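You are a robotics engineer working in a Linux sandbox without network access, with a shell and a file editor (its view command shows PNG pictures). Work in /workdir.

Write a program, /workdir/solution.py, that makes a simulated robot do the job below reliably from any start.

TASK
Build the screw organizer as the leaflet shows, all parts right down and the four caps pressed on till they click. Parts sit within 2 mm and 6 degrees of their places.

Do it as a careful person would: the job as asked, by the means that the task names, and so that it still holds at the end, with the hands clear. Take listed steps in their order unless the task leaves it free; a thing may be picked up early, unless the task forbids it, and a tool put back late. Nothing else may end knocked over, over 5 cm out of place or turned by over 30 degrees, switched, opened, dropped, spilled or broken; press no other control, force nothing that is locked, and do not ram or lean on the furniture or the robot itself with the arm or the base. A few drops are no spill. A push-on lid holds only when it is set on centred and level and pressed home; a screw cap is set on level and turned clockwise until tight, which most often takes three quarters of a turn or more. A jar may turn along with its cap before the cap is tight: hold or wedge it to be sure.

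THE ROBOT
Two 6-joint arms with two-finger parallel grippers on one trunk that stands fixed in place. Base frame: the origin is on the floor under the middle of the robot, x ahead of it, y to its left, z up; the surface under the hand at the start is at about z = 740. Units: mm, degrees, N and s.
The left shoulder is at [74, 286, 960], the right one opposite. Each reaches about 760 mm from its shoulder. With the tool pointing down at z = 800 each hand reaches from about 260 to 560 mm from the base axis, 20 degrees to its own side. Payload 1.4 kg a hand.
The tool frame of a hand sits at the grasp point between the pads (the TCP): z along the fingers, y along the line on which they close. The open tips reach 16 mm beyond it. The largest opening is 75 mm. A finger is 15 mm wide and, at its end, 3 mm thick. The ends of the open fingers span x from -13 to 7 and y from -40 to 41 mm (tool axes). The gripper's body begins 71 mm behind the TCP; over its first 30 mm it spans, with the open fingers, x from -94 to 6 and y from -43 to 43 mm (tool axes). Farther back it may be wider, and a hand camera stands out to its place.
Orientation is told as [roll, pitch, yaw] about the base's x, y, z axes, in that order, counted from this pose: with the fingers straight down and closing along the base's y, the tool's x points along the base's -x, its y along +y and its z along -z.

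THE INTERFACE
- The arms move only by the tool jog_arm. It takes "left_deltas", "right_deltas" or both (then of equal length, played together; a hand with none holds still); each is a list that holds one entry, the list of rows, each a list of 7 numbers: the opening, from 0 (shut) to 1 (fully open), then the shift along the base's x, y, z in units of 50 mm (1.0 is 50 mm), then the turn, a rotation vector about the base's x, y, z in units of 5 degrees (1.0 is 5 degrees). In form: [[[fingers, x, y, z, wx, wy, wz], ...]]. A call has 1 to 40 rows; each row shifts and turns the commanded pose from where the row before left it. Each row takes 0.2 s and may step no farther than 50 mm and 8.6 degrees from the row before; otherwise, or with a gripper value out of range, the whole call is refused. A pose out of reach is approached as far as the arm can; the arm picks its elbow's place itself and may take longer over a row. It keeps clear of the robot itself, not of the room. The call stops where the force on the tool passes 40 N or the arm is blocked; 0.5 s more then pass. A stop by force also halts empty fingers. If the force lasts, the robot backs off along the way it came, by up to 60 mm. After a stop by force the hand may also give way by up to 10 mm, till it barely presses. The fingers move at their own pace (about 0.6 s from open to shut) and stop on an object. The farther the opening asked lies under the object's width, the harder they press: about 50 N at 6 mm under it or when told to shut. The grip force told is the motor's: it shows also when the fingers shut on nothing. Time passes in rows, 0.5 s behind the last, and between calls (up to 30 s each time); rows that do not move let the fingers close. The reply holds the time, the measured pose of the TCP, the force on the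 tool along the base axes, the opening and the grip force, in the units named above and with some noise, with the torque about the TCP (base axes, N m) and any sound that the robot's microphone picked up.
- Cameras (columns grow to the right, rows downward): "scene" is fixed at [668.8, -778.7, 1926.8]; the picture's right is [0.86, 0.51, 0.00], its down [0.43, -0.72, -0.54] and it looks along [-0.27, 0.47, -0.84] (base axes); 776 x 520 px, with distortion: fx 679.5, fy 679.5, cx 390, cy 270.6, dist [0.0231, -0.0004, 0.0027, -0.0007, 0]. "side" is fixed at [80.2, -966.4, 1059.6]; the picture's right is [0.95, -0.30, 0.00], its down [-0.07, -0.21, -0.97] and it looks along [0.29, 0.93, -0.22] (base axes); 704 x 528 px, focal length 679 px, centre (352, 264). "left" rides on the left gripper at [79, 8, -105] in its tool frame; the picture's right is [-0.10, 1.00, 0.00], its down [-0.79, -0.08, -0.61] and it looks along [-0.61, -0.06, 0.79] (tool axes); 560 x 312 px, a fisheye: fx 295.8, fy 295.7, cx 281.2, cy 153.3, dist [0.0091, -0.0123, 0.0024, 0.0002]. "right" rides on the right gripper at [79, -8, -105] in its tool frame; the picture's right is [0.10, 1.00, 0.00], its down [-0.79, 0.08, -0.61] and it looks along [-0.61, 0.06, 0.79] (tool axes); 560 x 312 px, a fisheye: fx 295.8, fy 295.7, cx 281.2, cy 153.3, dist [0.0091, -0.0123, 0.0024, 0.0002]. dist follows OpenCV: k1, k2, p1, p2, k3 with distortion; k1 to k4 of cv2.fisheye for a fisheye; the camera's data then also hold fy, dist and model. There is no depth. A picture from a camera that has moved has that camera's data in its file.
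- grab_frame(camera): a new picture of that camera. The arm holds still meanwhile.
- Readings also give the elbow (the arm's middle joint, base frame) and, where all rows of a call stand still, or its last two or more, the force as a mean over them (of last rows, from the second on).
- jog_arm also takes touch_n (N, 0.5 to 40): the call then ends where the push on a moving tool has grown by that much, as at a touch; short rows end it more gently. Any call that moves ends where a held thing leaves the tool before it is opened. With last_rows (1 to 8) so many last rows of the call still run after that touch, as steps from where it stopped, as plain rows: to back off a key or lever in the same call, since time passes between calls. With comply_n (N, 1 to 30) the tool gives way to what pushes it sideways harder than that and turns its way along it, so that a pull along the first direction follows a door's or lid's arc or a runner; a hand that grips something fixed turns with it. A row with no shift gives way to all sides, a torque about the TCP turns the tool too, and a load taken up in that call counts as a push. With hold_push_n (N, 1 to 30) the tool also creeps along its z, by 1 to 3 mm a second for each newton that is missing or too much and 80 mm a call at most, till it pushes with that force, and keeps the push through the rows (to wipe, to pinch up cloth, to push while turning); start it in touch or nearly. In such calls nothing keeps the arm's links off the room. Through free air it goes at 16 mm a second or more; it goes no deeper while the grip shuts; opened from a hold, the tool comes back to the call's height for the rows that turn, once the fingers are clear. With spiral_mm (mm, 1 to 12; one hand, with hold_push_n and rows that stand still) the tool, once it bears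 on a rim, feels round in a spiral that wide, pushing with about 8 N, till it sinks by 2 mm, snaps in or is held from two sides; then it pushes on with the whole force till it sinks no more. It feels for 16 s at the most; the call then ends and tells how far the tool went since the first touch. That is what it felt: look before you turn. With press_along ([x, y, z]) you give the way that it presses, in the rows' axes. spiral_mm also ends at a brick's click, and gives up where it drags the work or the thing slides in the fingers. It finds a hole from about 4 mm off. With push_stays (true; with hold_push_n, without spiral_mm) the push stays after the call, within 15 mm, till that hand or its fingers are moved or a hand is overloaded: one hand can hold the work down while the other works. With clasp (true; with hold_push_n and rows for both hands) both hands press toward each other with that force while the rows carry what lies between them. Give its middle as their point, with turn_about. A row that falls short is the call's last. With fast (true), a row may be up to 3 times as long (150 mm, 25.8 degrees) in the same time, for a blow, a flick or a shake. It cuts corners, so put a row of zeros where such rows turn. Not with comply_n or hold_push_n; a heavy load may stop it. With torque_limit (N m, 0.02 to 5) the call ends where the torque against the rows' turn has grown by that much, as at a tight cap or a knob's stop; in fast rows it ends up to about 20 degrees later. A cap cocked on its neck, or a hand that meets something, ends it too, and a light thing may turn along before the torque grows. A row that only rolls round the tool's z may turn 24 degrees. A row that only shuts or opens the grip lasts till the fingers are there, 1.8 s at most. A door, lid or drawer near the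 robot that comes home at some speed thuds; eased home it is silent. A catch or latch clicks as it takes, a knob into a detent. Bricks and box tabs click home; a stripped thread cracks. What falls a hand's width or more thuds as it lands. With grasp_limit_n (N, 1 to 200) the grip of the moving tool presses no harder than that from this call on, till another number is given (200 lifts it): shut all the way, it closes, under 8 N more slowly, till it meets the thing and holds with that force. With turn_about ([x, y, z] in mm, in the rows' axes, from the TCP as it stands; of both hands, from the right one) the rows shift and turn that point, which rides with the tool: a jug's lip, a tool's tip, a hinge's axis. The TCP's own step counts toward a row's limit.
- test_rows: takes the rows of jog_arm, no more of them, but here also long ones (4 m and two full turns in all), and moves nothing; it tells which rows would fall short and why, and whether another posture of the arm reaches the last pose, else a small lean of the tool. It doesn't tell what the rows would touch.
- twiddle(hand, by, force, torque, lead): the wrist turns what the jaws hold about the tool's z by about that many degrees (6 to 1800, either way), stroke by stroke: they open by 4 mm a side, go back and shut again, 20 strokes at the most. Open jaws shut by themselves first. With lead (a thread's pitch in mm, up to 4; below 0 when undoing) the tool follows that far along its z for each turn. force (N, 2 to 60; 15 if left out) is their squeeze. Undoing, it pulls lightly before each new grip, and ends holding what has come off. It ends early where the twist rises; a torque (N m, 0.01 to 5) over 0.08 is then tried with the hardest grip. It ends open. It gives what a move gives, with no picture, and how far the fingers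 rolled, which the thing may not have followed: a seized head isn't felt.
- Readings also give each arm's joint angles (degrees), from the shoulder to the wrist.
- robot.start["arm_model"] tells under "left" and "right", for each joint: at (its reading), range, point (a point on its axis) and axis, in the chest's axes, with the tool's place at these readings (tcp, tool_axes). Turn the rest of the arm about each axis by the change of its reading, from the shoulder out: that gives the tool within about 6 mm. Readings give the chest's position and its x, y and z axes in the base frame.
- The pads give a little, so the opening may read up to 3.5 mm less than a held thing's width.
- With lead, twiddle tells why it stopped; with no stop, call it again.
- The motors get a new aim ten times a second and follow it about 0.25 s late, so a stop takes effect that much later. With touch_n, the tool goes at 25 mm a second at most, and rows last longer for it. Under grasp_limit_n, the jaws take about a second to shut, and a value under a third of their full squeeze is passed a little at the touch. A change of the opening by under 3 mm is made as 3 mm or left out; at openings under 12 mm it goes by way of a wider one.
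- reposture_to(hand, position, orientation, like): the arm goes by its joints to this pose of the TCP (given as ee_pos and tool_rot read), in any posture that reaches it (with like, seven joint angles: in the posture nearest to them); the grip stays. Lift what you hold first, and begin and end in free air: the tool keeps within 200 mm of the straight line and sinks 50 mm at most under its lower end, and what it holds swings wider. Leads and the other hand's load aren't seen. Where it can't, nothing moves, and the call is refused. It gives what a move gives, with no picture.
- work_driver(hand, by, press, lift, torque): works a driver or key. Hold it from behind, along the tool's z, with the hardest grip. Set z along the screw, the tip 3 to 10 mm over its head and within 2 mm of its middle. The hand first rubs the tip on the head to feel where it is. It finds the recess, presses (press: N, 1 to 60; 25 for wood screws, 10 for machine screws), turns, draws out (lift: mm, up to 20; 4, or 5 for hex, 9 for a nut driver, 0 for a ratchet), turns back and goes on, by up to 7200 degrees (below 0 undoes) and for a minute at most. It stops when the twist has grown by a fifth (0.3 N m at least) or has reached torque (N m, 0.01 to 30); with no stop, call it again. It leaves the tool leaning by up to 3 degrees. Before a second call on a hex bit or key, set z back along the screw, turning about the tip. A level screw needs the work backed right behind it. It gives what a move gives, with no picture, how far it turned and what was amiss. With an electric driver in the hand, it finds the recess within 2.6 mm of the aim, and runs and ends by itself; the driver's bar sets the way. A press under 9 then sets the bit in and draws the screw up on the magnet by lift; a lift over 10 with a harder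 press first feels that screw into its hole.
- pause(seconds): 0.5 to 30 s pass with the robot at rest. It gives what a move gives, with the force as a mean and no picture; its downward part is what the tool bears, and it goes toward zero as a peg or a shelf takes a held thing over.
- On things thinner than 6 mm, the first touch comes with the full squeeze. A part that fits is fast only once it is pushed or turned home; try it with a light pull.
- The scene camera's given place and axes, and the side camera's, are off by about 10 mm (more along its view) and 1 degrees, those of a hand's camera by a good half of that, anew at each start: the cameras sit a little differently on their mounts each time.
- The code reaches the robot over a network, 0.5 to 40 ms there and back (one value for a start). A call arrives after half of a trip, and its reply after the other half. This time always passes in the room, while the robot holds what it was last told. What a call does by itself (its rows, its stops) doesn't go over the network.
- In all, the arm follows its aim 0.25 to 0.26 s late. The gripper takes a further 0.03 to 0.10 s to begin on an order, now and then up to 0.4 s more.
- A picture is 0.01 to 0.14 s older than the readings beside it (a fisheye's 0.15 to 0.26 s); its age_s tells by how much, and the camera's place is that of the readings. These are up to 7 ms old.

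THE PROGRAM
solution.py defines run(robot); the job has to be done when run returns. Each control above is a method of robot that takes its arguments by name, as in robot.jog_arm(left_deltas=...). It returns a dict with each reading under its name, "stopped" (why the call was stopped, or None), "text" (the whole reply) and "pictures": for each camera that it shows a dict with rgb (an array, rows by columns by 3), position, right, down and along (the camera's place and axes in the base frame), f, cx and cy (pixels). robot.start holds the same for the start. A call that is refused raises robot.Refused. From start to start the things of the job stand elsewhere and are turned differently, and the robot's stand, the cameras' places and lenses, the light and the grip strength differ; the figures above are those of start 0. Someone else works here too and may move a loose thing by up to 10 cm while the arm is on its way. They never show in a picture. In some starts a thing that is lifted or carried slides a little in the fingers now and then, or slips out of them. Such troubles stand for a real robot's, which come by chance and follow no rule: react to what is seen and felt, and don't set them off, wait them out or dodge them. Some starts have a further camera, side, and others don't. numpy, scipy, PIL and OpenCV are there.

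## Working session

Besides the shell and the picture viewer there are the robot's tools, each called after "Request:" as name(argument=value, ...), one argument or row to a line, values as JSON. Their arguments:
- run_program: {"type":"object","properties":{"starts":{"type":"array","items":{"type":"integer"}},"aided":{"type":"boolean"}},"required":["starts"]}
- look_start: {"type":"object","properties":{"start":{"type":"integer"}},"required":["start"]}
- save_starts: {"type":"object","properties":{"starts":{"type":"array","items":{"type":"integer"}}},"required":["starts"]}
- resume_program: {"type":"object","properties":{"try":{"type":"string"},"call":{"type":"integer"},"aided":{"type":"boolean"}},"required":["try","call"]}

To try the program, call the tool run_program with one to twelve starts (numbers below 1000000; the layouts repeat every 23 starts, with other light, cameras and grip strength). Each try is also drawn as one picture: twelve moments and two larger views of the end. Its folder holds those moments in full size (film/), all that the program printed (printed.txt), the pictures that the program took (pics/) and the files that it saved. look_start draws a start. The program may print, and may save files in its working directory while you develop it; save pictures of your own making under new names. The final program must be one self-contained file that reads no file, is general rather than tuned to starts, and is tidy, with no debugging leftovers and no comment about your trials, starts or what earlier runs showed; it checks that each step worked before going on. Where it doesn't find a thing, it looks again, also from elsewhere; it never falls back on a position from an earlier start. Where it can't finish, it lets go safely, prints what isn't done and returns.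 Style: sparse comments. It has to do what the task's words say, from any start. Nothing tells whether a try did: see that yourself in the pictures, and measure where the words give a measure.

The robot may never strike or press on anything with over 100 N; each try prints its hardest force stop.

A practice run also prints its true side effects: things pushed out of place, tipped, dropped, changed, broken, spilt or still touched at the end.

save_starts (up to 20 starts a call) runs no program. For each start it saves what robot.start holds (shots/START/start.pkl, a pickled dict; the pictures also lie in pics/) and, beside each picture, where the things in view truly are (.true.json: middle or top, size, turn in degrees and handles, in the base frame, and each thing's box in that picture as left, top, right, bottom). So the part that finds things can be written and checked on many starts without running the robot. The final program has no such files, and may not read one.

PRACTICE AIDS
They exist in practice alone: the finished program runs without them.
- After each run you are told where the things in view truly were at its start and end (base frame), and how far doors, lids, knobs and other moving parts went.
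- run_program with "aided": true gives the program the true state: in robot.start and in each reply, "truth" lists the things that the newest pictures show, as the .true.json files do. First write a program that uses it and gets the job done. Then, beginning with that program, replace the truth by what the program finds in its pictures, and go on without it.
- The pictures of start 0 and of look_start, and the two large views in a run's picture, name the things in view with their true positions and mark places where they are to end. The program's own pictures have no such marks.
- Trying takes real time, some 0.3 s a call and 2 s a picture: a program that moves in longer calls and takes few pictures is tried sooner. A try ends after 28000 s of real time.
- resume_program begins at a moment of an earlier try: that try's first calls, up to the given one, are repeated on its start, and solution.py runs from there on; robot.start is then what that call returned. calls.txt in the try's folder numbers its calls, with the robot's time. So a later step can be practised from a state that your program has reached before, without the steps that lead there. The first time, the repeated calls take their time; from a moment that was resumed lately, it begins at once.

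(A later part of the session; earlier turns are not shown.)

```bash
cd /workdir && cat src/f_find.py src/g_room.py
```

```text
# ---------------------------------------------------------------- finding loose parts

class Evidence:
    """How much each spot of some pictures speaks for a material where the known bodies show none of it."""

    def __init__(self, views, bodies, material):
        self.views, self.maps = views, []
        trust = np.array([2, 2, 2, 0.4, 0.4, 0.5, 1.2])
        trust[material] = 0
        for view in views:
            xs, ys = (np.arange(0.5, n, 2) for n in view.size)
            pixels = grid(ys, xs)[:, ::-1]
            hits, odds = view.hits(bodies, pixels), view.odds(pixels)
            wanted, expected = odds[:, material], odds[np.arange(len(odds)), hits.material]
            ratio = np.clip(np.log((wanted + 0.01) / (0.85 * expected + 0.15 * (1 - wanted) + 0.01)), -2, 2)
            ratio, depth, most = (np.float32(a).reshape(len(ys), -1) for a in (ratio, hits.depth, trust[hits.material]))
            self.maps.append((np.minimum(ratio, cv2.erode(most, np.ones((3, 3)))), cv2.erode(depth, np.ones((2, 2)))))

    def _read(self, k, points):
        view, (ratio, depth) = self.views[k], self.maps[k]
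        pixels = view.project(points)
        to = view.eye - points
        seen = view.shows(pixels) & (sample(depth, pixels / 2 - 0.25) > norm(to) - 5)
        return sample(ratio, pixels / 2 - 0.25) * seen, seen, to

    def at(self, points):
        """The mean over the pictures that show each point, less where they are few."""
        values, seen, _ = zip(*(self._read(k, points) for k in range(len(self.views))))
        return np.sum(values, 0) / (np.sum(seen, 0) + 1)

    def over(self, solid, poses, count=120):
        """The sum over the solid's outline at each pose, in square centimetres."""
        points, areas = solid.patches(count)
        points, areas = move(poses, points), areas @ np.swapaxes(poses[:, :3, :3], 1, 2)
        total = np.zeros(len(poses))
        for k, view in enumerate(self.views):
            if view.shows(view.project(poses[:1, :3, 3]), -40)[0]:
                value, _, to = self._read(k, points)
                total += (value * np.maximum((areas * unit(to)).sum(-1), 0)).sum(1) * (1 if view.fisheye else 0.5)
        return total / 100 + 2 * np.minimum(lowest(solid, poses) + 1, 0)


def climb(score, poses, mm, degrees, rounds=9, keep=12, brood=14):
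    """Random local search from the best of some poses."""
    values = score(poses)
    for size in np.geomspace(1, 0.15, rounds):
        best = np.argsort(-values)[:keep]
        steps = RANDOM.normal(size=(len(best) * brood, 6)) * np.repeat([mm, degrees * DEG], 3) * size
        young = nudge(np.repeat(poses[best], brood, 0), steps * (RANDOM.random(steps.shape) < 0.6))
        poses, values = np.concatenate([poses[best], young]), np.r_[values[best], score(young)]
    return poses[values.argmax()], values.max()


def lowest(solid, T):
    return move(T, solid.corners)[..., 2].min(-1)


def guesses(kind, spot, reach, n=900):
    """Poses in which a part may rest near a spot: on one of its sides, or leaning any way."""
    sides = np.concatenate([turn(X, (0, 0, 90, 180, 270)), turn(Y, (90, 270))])
    poses = turn(Z, RANDOM.uniform(0, 360, n)) @ sides[RANDOM.integers(len(sides), size=n)]
    poses[::3] = pose(w=RANDOM.normal(size=(n, 3))[::3] * 0.5) @ poses[::3]
    poses[:, 2, 3] = RANDOM.choice([0, 0, MAT_Z, MAT_Z, 18, BASE_Z], n) - lowest(kind.solid, poses)
    poses[:, :2, 3] = spot[:2] + RANDOM.normal(size=(n, 2)) * reach
    return poses


def look_alikes(kind, T):
    """The poses that give a part nearly the same outline."""
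    flips = [np.eye(4)] + [shift(Z, 2 * c[2]) @ turn(X, 180) for c in (kind.solid.adds[0].corners.mean(0), np.zeros(3))]
    if kind is POST:
        return T @ products(np.array(flips + [shift(Z, 8)]), turn(Z, (0, 90, 180, 270)))
    return T @ np.array(flips[:2])


def seeing(views, kind, T, count=6):
    """The pictures that show most of a part."""
    def gain(view):
        pixels = view.project(move(T, kind.solid.patches(30)[0]))
        return (view.shows(pixels) & (view.hits([], pixels).body < 0)).sum() * view.f[0] / norm(T[:3, 3] - view.eye)

    gains = np.array([gain(view) for view in views])
    return [views[k] for k in np.argsort(-gains)[:count] if gains[k] > 0.15 * gains.max()] or views[:1]


def levelled(T, degrees):
    """The pose with its most upright axis set upright, if that takes less than so many degrees."""
    k = abs(T[2, :3]).argmax()
    w = np.cross(T[:3, k] * np.sign(T[2, k]), Z)
    return nudge(T, np.r_[0, 0, 0, w]) if norm(w) < degrees * DEG else None


def fit_resting(kind, T, views, others, mm, degrees):
    """Fits a part that lies still, and takes it as level where it nearly is."""
    near = min(norm(T[:3, 3] - view.eye) / view.f[0] for view in views)
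    fit = fit_part(kind.solid, T, spread(mm, degrees), views, others, *stages_for(mm / near))
    level = levelled(fit.T, 25 if kind is CAP else 4)
    if level is not None:
        flat = fit_part(kind.solid, level, spread(1.2, (0.2, 0.2, 2)), views, others, (5, 3, 2.5))
        if flat.score > fit.score - 0.04 * fit.count:
            return flat
    return fit


def identify(kind, T, views, others, room, mm=1.5, degrees=5):
    """The best fit among the look-alikes of a pose; its lead is by how much it beats any that lies otherwise."""
    views, fits = seeing(views, kind, T), []
    for U in look_alikes(kind, T):
        U = shift(Z, max(-lowest(kind.solid, U), 0)) @ U
        fit = fit_resting(kind, U, views, others, mm, degrees)
        floating = room.above(move(fit.T, kind.solid.skin(4)), 2)
        fit.score -= 0.02 * fit.count * np.clip(max(floating, -lowest(kind.solid, fit.T)) - 2, 0, 8)
        fit.score -= 0.1 * fit.count * (kind is CAP and fit.T[2, 2] < 0)
        fits.append(fit)
    best = max(fits, key=lambda fit: fit.score)
    rivals = [fit.score for fit in fits if apart(fit.T @ kind.twins, best.T)[1].min() > 40]
    best.lead = best.score - max(rivals, default=-np.inf)
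    return best


def search(scene, views, missing, room):
    """Looks all over the table for parts of one material; gives those it finds their poses."""
    xs, ys = np.arange(-230, 290, 4), np.arange(-470, 471, 4)
    spots = grid(xs, ys, (5, 17, 30, 50))
    evidence = Evidence(views, scene.bodies(), missing[0].kind.material)
    heat = cv2.GaussianBlur(evidence.at(spots).reshape(len(xs), len(ys), -1), (0, 0), 1.3).ravel()
    for _ in range(len(missing) + 6):
        missing, k = [part for part in missing if part.T is None], heat.argmax()
        if not missing or heat[k] < 0.35:
            return
        found = {}
        for kind in ORDER:
            if any(part.kind is kind for part in missing):
                found[kind] = max((climb(lambda poses: evidence.over(kind.solid, poses),
                                         guesses(kind, spots[k], kind.solid.radius / 3), 4, 12) for _ in range(2)),
                                  key=lambda option: option[1])
        kind = max(found, key=lambda kind: found[kind][1])
        T, value = found[kind]
        heat[norm(spots[:, :2] - spots[k, :2]) < 15] = 0
        if value < 4:
            continue
        fit = identify(kind, T, views, scene.bodies(), room)
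        note(kind.name, spots[k], 'v', np.array([f[1] for f in found.values()]), 'q %.2f n %d lead %.0f' % (fit.quality, fit.count, fit.lead))
        if fit.quality > 0.35:
            next(part for part in missing if part.kind is kind).settle(fit, views)
            heat[kind.solid.holds(move(inv(fit.T), spots), 14)] = 0


# ---------------------------------------------------------------- moving without touching anything

class Room:
    """The height of all that stands on and round the table, on a millimetre grid, widened by several margins."""

    HALF = np.array([420, 600])

    def __init__(self, bodies, kit):
        self.kit = kit
        x, y = np.ogrid[-self.HALF[0]:self.HALF[0] + 1, -self.HALF[1]:self.HALF[1] + 1]
        beam = kit[0, 0] * x + kit[0, 1] * y + kit[0, 3] < 180
        leaflet = np.clip((x - 172) * 2, 0, 250) * (abs(y) < 250)
        height = np.float32(functools.reduce(np.maximum, [
            155 * beam, leaflet, 2000 * (x > 395), 165 * (y > 475), 70 * (y < -440)]))
        for body in bodies:
            for piece in body.solid.adds:
                corners = move(body.T, piece.corners)
                cells = np.clip(np.round(corners[:, :2] + self.HALF), 0, 2 * self.HALF).astype(np.int32)
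                low, high = cells.min(0), cells.max(0) + 1
                patch = np.zeros(high - low, np.float32)
                cv2.fillConvexPoly(patch, cv2.convexHull((cells - low)[:, ::-1].copy()), float(corners[:, 2].max()))
                area = height[low[0]:high[0], low[1]:high[1]]
                np.maximum(area, patch, out=area)
        self.maps = {r: cv2.dilate(height, cv2.getStructuringElement(cv2.MORPH_ELLIPSE if r < 6 else cv2.MORPH_RECT,
                                                                     (2 * r + 1,) * 2)) for r in (2, 5, 9, 18)}

    def above(self, points, margin):
        """How far the lowest of each set of points lies above what is within a margin of it."""
        cells = np.clip(points[..., :2] + self.HALF + 0.5, 0, 2 * self.HALF).astype(np.int32)
        return (points[..., 2] - self.maps[margin][cells[..., 0], cells[..., 1]]).min(-1)


class Mover:
    """Routes and viewpoints for the arms."""

    def __init__(self, scene):
        self.scene, self.rooms = scene, {}

    def room(self, *but):
        bodies = [b for b in self.scene.bodies(*but) if not getattr(b, 'held', False)]
        key = np.round([b.T for b in bodies] + [self.scene.kit], 1).tobytes()
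        if key not in self.rooms:
            self.rooms = {**dict(list(self.rooms.items())[-2:]), key: Room(bodies, self.scene.kit)}
        return self.rooms[key]

    @staticmethod
    def cloud(arm, q):
        """Points on the fingers with what they hold, on the hand and on the arm."""
        fingers, hand, limbs = arm.points(q, arm.gape)
        if arm.part is not None:
            fingers = np.concatenate([fingers, move(arm.model.tool(q) @ arm.grip, arm.part.solid.skin(8))], -2)
        return fingers, hand, limbs

    def spare(self, arm, q, others=None):
        """Millimetres to spare beyond the margins for free travel, at each posture. others: the other arm's points."""
        fingers, hand, limbs = self.cloud(arm, q)
        room = self.room()
        near = np.concatenate([fingers[:, ::3], hand], 1)
        spare = np.min([room.above(fingers, 9) - 10, room.above(hand, 18) - 12, room.above(limbs, 18) - 15,
                        move(self.scene.kit, near)[..., 0].min(1) - 130], 0)
        if others is None:
            others = np.vstack(self.cloud(arm.other, arm.other.q))
        ok = spare > -20
        spare[ok] = np.minimum(spare[ok], distance(np.concatenate([near, limbs], 1)[ok], others) - 32)
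        return spare

    def route(self, arm, goal):
        """Joint waypoints to a posture, or None."""
        def raised(q, mm):
            return arm.model.rough(shift(Z, mm) @ arm.model.tool(q))

        def length(way):
            return norm(np.diff([arm.q, *way], axis=0) * [2, 2, 2, 1, 1, 0.6]).sum()

        ends = np.minimum(self.spare(arm, np.array([arm.q, goal])), 0)
        ups = [[[]] + [[raised(q, mm)] for mm in (50, 110)] for q in (arm.q, goal)]
        middles = [[]] + [[np.r_[swing, parked(arm)[1:4], q[4:] * k]] for q in (arm.q, goal) for k in (0, 1)
                          for swing in (arm.q[0], goal[0], parked(arm)[0])]
        ways = [a + m + b + [goal] for a in ups[0] for b in ups[1] for m in middles]
        ways.sort(key=length)
        wild = (arm.q + goal) / 2 + RANDOM.normal(size=(80, 6)) * 30 * DEG
        ways += sorted([ups[0][1] * (k % 2) + [q] + ups[1][1] * (k % 2) + [goal] for k, q in enumerate(wild)], key=length)
        for way in ways:
            if len(way) > 1 and arm.chain.room(np.array(way[:-1])).min() < 2:
                continue
            path = interpolate([arm.q, *way], 1.5)
            gone = [np.r_[0, np.cumsum(abs(np.diff(p, axis=0)).max(1))] / DEG for p in (path, path[::-1])]
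            least = np.minimum(np.where(gone[0] < 12, ends[0], 0), np.where(gone[1][::-1] < 12, ends[1], 0)) - 1.5
            if all((self.spare(arm, path[k::4]) > least[k::4]).all() for k in (1, 3, 0, 2) if k < len(path)):
                return way

    def go(self, arm, goal):
        """Travels to a posture; the other arm makes way if it has to."""
        self.make_way(arm, goal[None])
        if not self.try_go(arm, goal):
            self.park(arm.other)
            if not self.try_go(arm, goal):
                raise Trouble(f'no free way for the {arm.hand} arm')

    def try_go(self, arm, goal):
        if abs(goal - arm.q).max() < 0.3 * DEG:
            return True
        way = self.route(arm, goal)
        if way is not None:
            arm.travel(way)
        return way is not None

    def park(self, arm):
        if abs(arm.q - parked(arm)).max() > 5 * DEG and not self.try_go(arm, parked(arm)):
            raise Trouble(f'no free way back for the {arm.hand} arm')

    def make_way(self, arm, q):
        """Parks the other arm if it is too near to some postures."""
        if distance(np.concatenate(self.cloud(arm, q), 1), np.vstack(self.cloud(arm.other, arm.other.q))).min() < 32:
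            self.park(arm.other)

    def clear(self, arm, T, way, least=15):
        """The nearest tool pose along a way from T from which the arm may travel freely."""
        poses = shift(way, np.arange(least, least + 100, 5)) @ T
        q = arm.model.rough(poses)
        count = max(np.cumprod(arm.chain.room(q) > 1).sum(), 1)
        return poses[np.minimum(self.spare(arm, q[:count], np.full((1, 3), 1e4)), 2).argmax()]

    def come(self, arm, T, way, least=15):
        """Travels to where a straight move to the tool pose T can begin."""
        start = self.clear(arm, T, way, least)
        self.make_way(arm, arm.model.rough(nudge(T, np.outer(np.linspace(0, 1, 5), gap(start, T)))))
        self.go(arm, arm.model.solve(start))

    def approach(self, arm, T):
        """Travels to a tool pose close to the other hand, the last of the way along the fingers."""
        backs = T @ shift(Z, -np.arange(0, 100, 10))
        q = arm.model.rough(backs)
        count = max(np.cumprod(arm.chain.room(q) > 1).sum(), 1)
        k = np.minimum(self.spare(arm, q[:count]), 2).argmax()
        if not self.try_go(arm, arm.model.solve(backs[k])):
            raise Trouble('no free way to the other hand')
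        if k:
            arm.line(T)

    def leave(self, arm, way, least=15):
        arm.line(self.clear(arm, arm.tool, way, least), 60)

    def vantages(self, arm, target, distances, elevations, cost, count, others=None):
        """Free postures from which the hand's camera looks at a point, cheapest first, with the camera's poses."""
        n = 6000
        up, around = RANDOM.uniform(*elevations, n) * DEG, RANDOM.uniform(0, 2 * np.pi, n)
        back = np.stack([np.cos(up) * np.cos(around), np.cos(up) * np.sin(around), np.sin(up)], 1)
        cameras = frame(RANDOM.normal(size=(n, 3)) - Z * 2 * np.cos(up)[:, None], -back,
                        target + back * RANDOM.uniform(*distances, (n, 1))) @ turn(X, -9)
        q = arm.model.rough(cameras @ inv(arm.model.mount()))
        ok = arm.chain.room(q) > 6
        q, cameras = q[ok], cameras[ok]
        order = np.argsort(cost(q, cameras) + norm(q - arm.q) * 0.15)
        found = []
        for k in range(0, min(len(order), 600), 40):
            found += list(order[k:k + 40][self.spare(arm, q[order[k:k + 40]], others) > 3])
            if len(found) >= count:
                break
        return q[found[:count]], cameras[found[:count]]


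def distance(sets, others):
    """The least distance of each set of points from some others, up to 60 mm."""
    near = ((sets > others.min(0) - 60) & (sets < others.max(0) + 60)).all(-1)
    gaps = np.full(near.shape, 60.0)
    if near.any():
        gaps[near] = np.minimum(cKDTree(others).query(sets[near], distance_upper_bound=60)[0], 60)
    return gaps.min(-1)


def parked(arm):
    return np.array([arm.side * 22, 0, 92, 72, 0, 0]) * DEG
```

```bash
cd /workdir && cat src/h_plan.py src/j_look.py src/k_handle.py
```

```text
# ---------------------------------------------------------------- choosing grasps

NEVER = 1000.0
SPREAD = 16
HANDOVER_COST, BACK_OFF = 7, 50

Hold = collections.namedtuple('Hold', 'arm G width')


def opened(width):
    return np.minimum(width + SPREAD, FULL_OPEN)


def leaned(kind, T, degrees):
    """A standing panel's pose, leaning over its lower edge."""
    foot = shift(Z, kind.solid.low[2] * np.sign(T[2, 2]))
    return T @ foot @ turn(X, degrees) @ inv(foot)


class Reach:
    """What each grasp costs one arm with the part resting at T, if the hand comes from above and leaves by lift.

    A standing panel may lean a little where the arm does not get there otherwise.
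    """

    def __init__(self, arm, kind, T, room, lift, slack, G, widths):
        standing = bool(kind.stock) and abs(T[2, 2]) > 0.9
        leans = slack * np.array([0, -0.5, 0.5, -1, 1] if standing else [0])
        poses = np.concatenate([leaned(kind, T, lean) @ kind.twins for lean in leans])
        costs = self._costs(arm, products(poses, G), np.tile(opened(widths), len(poses)), room, lift)
        costs = costs.reshape(len(poses), -1) + np.repeat(abs(leans) * 0.8, len(kind.twins))[:, None]
        best = costs.argmin(0)
        self.cost, self.poses = costs.min(0), poses[best]
        self.leans, self.twins = leans[best // len(kind.twins)], kind.twins[best % len(kind.twins)]

    @staticmethod
    def _costs(arm, tools, openings, room, lift):
        cost = np.full(len(tools), NEVER)
        i = np.flatnonzero((abs(tools[:, 2, 1]) < 0.42) & (tools[:, 2, 2] < 0.05) & (tools[:, 2, 3] > 5))
        if not len(i):
            return cost
        q, raised = arm.model.rough(tools[i]), arm.model.rough(shift(Z, lift) @ tools[i])
        free = np.minimum(arm.chain.room(q), arm.chain.room(raised))
        usable = np.flatnonzero((free > 3) & (abs(q - raised).max(1) < 60 * DEG))
        for k in (usable[n:n + 300] for n in range(0, len(usable), 300)):
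            fingers, hand, limbs = arm.points(q[k], openings[i[k]])
            tight, loose = room.above(fingers, 2), room.above(fingers, 5)
            body = np.min([room.above(hand, 5), room.above(limbs, 18) - 10], 0)
            price = (8 / free[k] + 1.5 * np.exp(-np.maximum(tight, 0) / 2) + 0.6 * np.exp(-np.maximum(loose, 0) / 3)
                     + 2 * np.exp(-np.maximum(body, 0) / 5) + np.exp(-np.maximum(room.above(hand, 18), 0) / 10)
                     + 0.8 * (1 + tools[i[k], 2, 2]) + 12 * tools[i[k], 2, 1] ** 2)
            cost[i[k]] = np.where((tight > 0.5) & (body > 3), price, NEVER)
        return cost


def hand_points(width, step):
    """Points on a hand whose fingers are anywhere between holding a width and letting it go."""
    return np.vstack([FINGER[s].skin(step) + s * w / 2 * Y for s in SIGNS for w in (width, opened(width))]
                     + [PALM.skin(3 * step)])


def room_for_both(A, B, a_widths, b_widths):
    """Millimetres between two hands that hold one part by the grasps A and B, as either comes and goes."""
    gaps, between = np.full(len(A), 12.0), inv(A) @ B
    for a, b in set(zip(a_widths, b_widths)):
        tree, i = cKDTree(hand_points(a, 2.5)), np.flatnonzero((a_widths == a) & (b_widths == b))
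        for step, own, other in [(16, 0, 0), (5, 0, 0)] + [(7, *pair) for d in (12, 28) for pair in ((0, d), (d, 0))]:
            i = i[gaps[i] > 2]
            points = move(shift(Z, own) @ between[i] @ shift(Z, -other), hand_points(b, step))
            gaps[i] = np.minimum(gaps[i], tree.query(points, distance_upper_bound=12)[0].min(1, initial=12))
    return gaps


class Planner:
    """Which part goes to which site, by which hands and grasps."""

    def __init__(self, scene, mover):
        self.scene, self.mover = scene, mover

    def picks(self, part, *gone):
        room = self.mover.room(part, *gone)
        return {arm: Reach(arm, part.kind, part.T, room, 20, 7, *part.kind.grasps[:2]) for arm in self.scene.arms}

    def place(self, arm, kind, site, room, *grasps):
        return Reach(arm, kind, site, room, kind.rims[0] + 8, 4, *(grasps or kind.grasps[:2]))

    def places(self, kind, site, *gone):
        room = self.mover.room(*gone)
        return {arm: self.place(arm, kind, site, room) for arm in self.scene.arms}

    @staticmethod
    def _estimate(kind, picks, places):
        weak = kind.grasps[2]
        direct = min((picks[arm].cost + places[arm].cost + weak).min() for arm in picks)
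        relayed = min((picks[a].cost + weak).min() + (places[b].cost + weak).min() + HANDOVER_COST * (1 + (a is b))
                      for a in picks for b in places)
        return min(direct, relayed, 100)

    def jobs(self, kind, parts, sites):
        """Pairs of part and site, the one to do first at the front."""
        now = [self.picks(part) for part in parts]
        later = [picks if min(reach.cost.min() for reach in picks.values()) < 6 else self.picks(part, *parts)
                 for part, picks in zip(parts, now)]
        places = [self.places(kind, site, *parts) for site in sites]
        cost, waiting = (np.array([[self._estimate(kind, a, b) for b in places] for a in picks]) for picks in (later, now))
        cost += 0.2 * RANDOM.random(cost.shape)
        pairs = sorted(zip(*linear_sum_assignment(cost)),
                       key=lambda p: waiting[p] - cost[p] + 3 * parts[p[0]].fails - np.sign(sites[p[1]][0, 3]))
        note('costs', kind.name, cost.round(1).tolist(), pairs)
        return [(parts[i], sites[j]) for i, j in pairs]

    def holds(self, part, site):
        """The holds by which a part gets to a site, one after the other, with its pose for the first and its cost."""
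        kind, places = part.kind, self.places(part.kind, site, part)
        G, widths, weak = kind.grasps
        options = []
        for arm in self.scene.arms:
            if arm.part is part:
                start = inv(arm.grip)[None], np.array([arm.width]), np.zeros(1), part.T[None]
                direct = self.place(arm, kind, site, self.mover.room(part), *start[:2]).cost - 5
            elif part.held:
                continue
            else:
                reach = self.picks(part)[arm]
                start = G, widths, reach.cost + weak + 0.5 * part.fails * RANDOM.random(len(G)), reach.poses
                direct = start[2] + places[arm].cost
            k = direct.argmin()
            options.append((direct[k], [Hold(arm, start[0][k], start[1][k])], start[3][k]))
            for arms in ([arm, arm.other], [arm, arm.other, arm]):
                least = start[2].min() + (places[arms[-1]].cost + weak).min() + HANDOVER_COST * (len(arms) - 1)
                if least < min(min(option[0] for option in options), NEVER / 2):
                    options += self._relay(kind, arms, start, places[arms[-1]].cost)
        cost, holds, T = min(options, key=lambda option: option[0])
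        if cost > NEVER / 2:
            raise Trouble(f'no grasp takes the {kind.name} to its place')
        note('holds', kind.name, '%.1f' % cost, [(h.arm.hand, h.G[:3, 3].round().tolist(), h.G[:3, 2].round(2).tolist()) for h in holds])
        return holds, T

    def _relay(self, kind, arms, start, end_costs, n=2500):
        def draw(G, widths, costs):
            odds = np.exp(-(costs - costs.min()) / 1.5)
            k = RANDOM.choice(len(G), n, p=odds / odds.sum())
            return k, G[k], widths[k], costs[k]

        G, widths, weak = kind.grasps
        first, *stages = [draw(*start[:3])] + [draw(G, widths, weak)] * (len(arms) - 2) + [draw(G, widths, weak + end_costs)]
        grasps = [first[1]] + [kind.twins[RANDOM.integers(len(kind.twins), size=n)] @ stage[1] for stage in stages]
        _, _, widths, costs = zip(first, *stages)
        cost = sum(costs) + HANDOVER_COST * len(stages)
        for k in range(len(stages)):
            i = np.flatnonzero(cost < NEVER)
            gaps = room_for_both(grasps[k][i], grasps[k + 1][i], widths[k][i], widths[k + 1][i])
            cost[i] += np.where(gaps > 3, 8 / gaps.clip(1), NEVER)
        for i in np.argsort(cost)[:40]:
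            holds = [Hold(arm, G[i], width[i]) for arm, G, width in zip(arms, grasps, widths)]
            if cost[i] < NEVER and all(self.meetings(kind, *pair, 1) for pair in zip(holds, holds[1:])):
                return [(cost[i], holds, start[3][first[0][i]])]
        return []

    def meetings(self, kind, giver, taker, count, n=4000):
        """Poses in the air in which one hand can pass a part to the other, the best first."""
        spots = move(inv(self.scene.kit), RANDOM.uniform((300, -130, 870), (500, 130, 1080), (n, 3)))
        T = pose(spots, Rotation.from_quat(RANDOM.normal(size=(n, 4))).as_rotvec())
        ends = [(hold, back) for back in (0, BACK_OFF) for hold in (giver, taker)]
        for hold, back in ends:
            T = T[hold.arm.chain.room(hold.arm.model.rough(T @ hold.G @ shift(Z, -back))) > 5]
            if not len(T):
                return []
        q = [hold.arm.model.rough(T @ hold.G @ shift(Z, -back)) for hold, back in ends]
        free = np.min([hold.arm.chain.room(angles) for (hold, _), angles in zip(ends, q)], 0)
        cost = 15 / free + T[:, 2, 3] / 150 + sum((T @ hold.G @ hold.arm.model.mount())[:, 2, 2] for hold in (giver, taker))
        found, room = [], self.mover.room()
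        for k in np.argsort(cost)[:40]:
            clouds = [hold.arm.points(angles[k], opened(hold.width)) for (hold, _), angles in zip(ends, q)]
            points = np.vstack([np.vstack(cloud) for cloud in clouds] + [move(T[k], kind.solid.skin(8))])
            if (room.above(points, 18) > 20 and move(self.scene.kit, np.vstack([c[1] for c in clouds]))[:, 0].min() > 135
                    and min(distance(clouds[a][2][None], np.vstack(clouds[1 - a]))[0] for a in (0, 1)) > 35
                    and distance(clouds[0][1][None], clouds[1][1])[0] > 20):
                found.append(T[k])
                if len(found) == count:
                    break
        return found


# ---------------------------------------------------------------- looking round

class Looker:
    """Takes the hand cameras to where they see what is not yet known well enough."""

    SPOTS = grid(np.arange(-190, 191, 31.6), np.arange(-420, 421, 30), [25])

    def __init__(self, scene, mover):
        self.scene, self.mover = scene, mover

    def _clear(self, arm, cameras, points):
        """For each camera pose, how well it shows each point: 0 if out of view or behind the hand."""
        lens = arm.lens
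        pixels = grid(*[np.arange(4, n, 8) for n in lens.size[::-1]])[:, ::-1]
        lens.T = shift(Z, 1000) @ arm.model.mount()
        mask = Hits(gripper(shift(Z, 1000), arm.opening, FINGER_SEEN), lens.eye, lens.rays(pixels)).body < 0
        mask = cv2.erode(np.float32(mask).reshape(-1, len(range(4, lens.size[0], 8))), np.ones((3, 3)))
        pixels = lens.project(points, cameras)
        sharp = np.minimum(300 / norm(points - cameras[:, None, :3, 3]), 1.1) ** 2
        return sample(mask, pixels / 8 - 0.5) * lens.shows(pixels, 15) * sharp

    def _shown(self, arm, cameras):
        shown = self._clear(arm, cameras, self.SPOTS)
        for row, eye in zip(shown, cameras[:, :3, 3]):
            row *= Hits(self.scene.bodies(), eye, unit(self.SPOTS - eye)).depth > norm(self.SPOTS - eye) - 15
        return shown

    def sweep(self, arm, need, count):
        """Pictures that cover the arm's side of the table; need tells how much each spot still wants one."""
        views, own = [], np.clip(self.SPOTS[:, 1] * arm.side / 100 + 0.8, 0.1, 1)
        for _ in range(count):
            want = need * own
            options = [self.mover.vantages(arm, self.SPOTS[k], (230, 400), (40, 90), lambda q, cameras: RANDOM.random(len(q)), 10)
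                       for k in RANDOM.choice(len(want), 5, p=want ** 2 / (want @ want))]
            q, cameras = (np.concatenate(column) for column in zip(*options))
            if not len(q):
                continue
            shown = self._shown(arm, cameras)
            kit = self._clear(arm, cameras, grid((-100, 0, 100), np.arange(-350, 351, 70), [20])).sum(1)
            k = np.argmax(shown @ want * np.minimum(kit / 8, 1) / (4 + norm(q - arm.q)))
            self.mover.go(arm, q[k])
            view, = self.scene.shoot(arm)
            note('sweep', arm.hand, q[k] / DEG, 'err', (arm.q - q[k]) / DEG, 'q %.2f n %d' % (view.fit.quality, view.fit.count), view.placed)
            if view.placed:
                views.append(view)
                need *= 1 - 0.6 * shown[k]
                arm.asked = 0
        return views

    def find_missing(self, count=3):
        """Sweeps the table until every part is found."""
        scene, views, need = self.scene, [], np.ones(len(self.SPOTS))
        for _ in range(4):
            for arm in scene.arms:
                if arm.part is None:
                    views += self.sweep(arm, need, count)
                    self.mover.park(arm)
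            views += scene.shoot(*scene.mounts)
            for material in (WALNUT, CHERRY, PINE):
                missing = [part for part in scene.parts if part.T is None and part.kind.material == material]
                if missing:
                    search(scene, views, missing, self.mover.room())
            for part in scene.parts:
                if part.T is not None and not part.certain:
                    self.inspect(part)
            if all(part.T is not None for part in scene.parts):
                return
            count = 2

    def close_up(self, part, earlier):
        """A picture of a part from nearby and from a new side, by whichever free hand gets the better one."""
        spot, options = move(part.T, part.solid.centre), []
        points = move(part.T, part.solid.patches(30)[0])
        sides = unit(np.array([view.eye for view in earlier if view.fisheye] + [spot + Z]) - spot)

        def cost(q, cameras):
            to = cameras[:, :3, 3] - spot
            return norm(to) / 120 + 2 * (unit(to) @ sides.T).max(1) ** 3

        for arm in self.scene.arms:
            if arm.part is None:
                q, cameras = self.mover.vantages(arm, spot, (170 + part.solid.radius / 2, 380), (25, 75), cost, 25,
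                                                 np.vstack(self.mover.cloud(arm.other, parked(arm.other))))
                for posture, price, eye in zip(q, cost(q, cameras), cameras[:, :3, 3]):
                    hits = Hits(self.scene.bodies(part), eye, unit(points - eye))
                    options.append((price + 4 * np.mean(hits.depth < norm(points - eye) - 2), arm, posture))
        if not options:
            return []
        _, arm, posture = min(options, key=lambda option: option[0])
        self.mover.go(arm, posture)
        return [view for view in self.scene.shoot(arm) if view.placed]

    def inspect(self, part):
        """Looks closer until it is clear how a part lies; forgets it if it is not there."""
        fresh = []
        for _ in range(4):
            fresh += self.close_up(part, fresh + part.views[:1])
            if not fresh:
                continue
            views, others, kind = seeing(fresh + part.views, part.kind, part.T), self.scene.bodies(part), part.kind
            evidence = Evidence(views, others, kind.material)
            T, _ = climb(lambda poses: evidence.over(kind.solid, poses), guesses(kind, part.T[:3, 3], 8), 4, 12)
            fit = max((identify(kind, U, views, others, self.mover.room(part)) for U in (part.T, T)), key=lambda fit: fit.score)
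            part.settle(fit, views)
            note('inspect', kind.name, fit.T[:3, 3], 'q %.2f n %d lead %.0f' % (fit.quality, fit.count, fit.lead))
            if part.certain:
                return
        if not fresh or fit.quality < 0.4:
            part.T = None


# ---------------------------------------------------------------- taking, passing and letting go

def upward(tool):
    """The most upward way in the plane of the pads."""
    return unit(Z - tool[:3, 1] * tool[2, 1])


def refit(solid, T, pivot, cov, views, others, tries=1):
    """Fits a part whose doubt is told about a pivot pose, with a wider doubt if the first fit is poor."""
    local, best = inv(pivot) @ T, None
    near = min(norm(T[:3, 3] - view.eye) / view.f[0] for view in views)
    for scale in 9 ** np.arange(tries):
        mm = np.sqrt(scale * (np.diag(cov)[:3].max() + np.diag(cov)[3:].max() * solid.radius ** 2))
        fit = fit_bodies(lambda U: [Body(solid, U @ local)], pivot, cov * scale, views, others, *stages_for(0.7 * mm / near))
        fit.T = fit.T @ local
        if best is None or fit.score > best.score + 0.05 * best.count:
            best = fit
        if best.quality > 0.6:
            break
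    return best


class Handler:
    """Picks parts up, passes them from hand to hand and lets them go."""

    def __init__(self, scene, mover):
        self.scene, self.mover = scene, mover

    def sight(self, arm, part, mm, degrees):
        """Refines a resting part's pose by the hand's own camera."""
        views = self.scene.shoot(arm)
        fit = refit(part.solid, part.T, part.T, spread((mm, mm, 0.7), (1, 1, degrees)), views, self.scene.bodies(part), 2)
        note('  sight', gap(fit.T, part.T) / np.repeat([1, DEG], 3), 'q %.2f n %d' % (fit.quality, fit.count))
        if fit.quality > 0.45:
            part.T = fit.T
        elif fit.count > 20:
            part.certain = False
            raise Trouble(f'the {part.kind.name} is not where it was')

    def regrip(self, arm, views, mm, degrees):
        """Refines how the part lies between the pads."""
        part = arm.part
        cov = spread((mm, min(mm, 0.3), mm), (0.4, degrees, 0.4), arm.tool)
        fit = refit(part.solid, part.T, arm.tool, cov, views, self.scene.bodies(part), 3)
        note('  regrip', gap(inv(arm.tool) @ fit.T, arm.grip) / np.repeat([1, DEG], 3), 'q %.2f n %d' % (fit.quality, fit.count), 'grip', gap(inv(arm.tool) @ fit.T, arm.planned) / np.repeat([1, DEG], 3))
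        if fit.quality > 0.4:
            arm.grip, part.T = inv(arm.tool) @ fit.T, fit.T
        return fit.quality > 0.4

    def close(self, hold, part, seen):
        """Shuts the fingers on a part seen at a pose; the pads square it up."""
        arm, planned = hold.arm, inv(hold.G)
        slip = gap(inv(arm.tool) @ seen, planned) * [1, 0, 1, 0, 1, 0]
        arm.set_fingers(0)
        note('  closed', arm.opening, hold.width, slip / np.repeat([1, DEG], 3))
        if not hold.width - 4.5 < arm.opening < hold.width + 2:
            arm.set_fingers(opened(hold.width))
            part.certain = False
            raise Trouble(f'the fingers did not close on the {part.kind.name}')
        arm.part, arm.grip, arm.width, arm.planned, part.held = part, nudge(planned, slip), hold.width, planned, True
        arm.take(arm.read)

    def pick(self, hold, part, T):
        """Takes a part by a grasp told for its pose T, which may be a twin of its own or lean a little."""
        arm, before = hold.arm, part.T
        local, up = inv(part.T) @ T, upward(T @ hold.G)
        arm.asked = opened(hold.width)
        self.mover.come(arm, T @ hold.G, up, 30)
        self.sight(arm, part, 2, 3)
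        if norm(move(part.T, part.solid.corners) - move(before, part.solid.corners)).max() > 9:
            raise Trouble(f'the {part.kind.name} has shifted')
        arm.line(shift(up, 10) @ part.T @ local @ hold.G)
        self.sight(arm, part, 0.7, 1.5)
        arm.reach(part.T @ local @ hold.G, 25)
        self.close(hold, part, part.T @ local)
        part.site = None
        self.mover.leave(arm, Z)
        self.regrip(arm, self.scene.shoot(arm), 1, 2)

    def hand_over(self, giver, taker, meetings):
        a, b, part = giver.arm, taker.arm, giver.arm.part
        b.asked = opened(taker.width)
        self.mover.park(b)
        for T in meetings:
            if self.mover.try_go(a, a.model.solve(T @ giver.G)):
                self.mover.approach(b, part.T @ taker.G @ shift(Z, -BACK_OFF))
                break
        else:
            raise Trouble('no way to a place where the hands can meet')
        fingers = gripper(inv(a.grip), a.opening, FINGER_SEEN)[:2]
        off = np.eye(4)
        for back, mm, degrees in ((18, 2.5, 1.5), (0, 0.8, 0.7)):
            view, = self.scene.shoot(b)
            view.blockers = b.bodies()
            seen = off @ part.T
            fit = refit(part.solid, seen, seen, spread(mm, degrees), [view], [Body(f.solid, seen @ f.T) for f in fingers], 2)
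            note('  meet', gap(fit.T, seen) / np.repeat([1, DEG], 3), 'q %.2f n %d' % (fit.quality, fit.count))
            if fit.quality > 0.4:
                off = fit.T @ inv(part.T)
            b.reach(off @ part.T @ taker.G @ shift(Z, -back), 30)
        self.close(taker, part, off @ part.T)
        self.open(a)
        part.held = True
        a.line(a.tool @ shift(Z, -BACK_OFF))
        self.regrip(b, self.scene.shoot(b), 1, 2)

    def open(self, arm):
        arm.rest()
        arm.part.held, arm.part = False, None
        arm.set_fingers(opened(arm.width))
```

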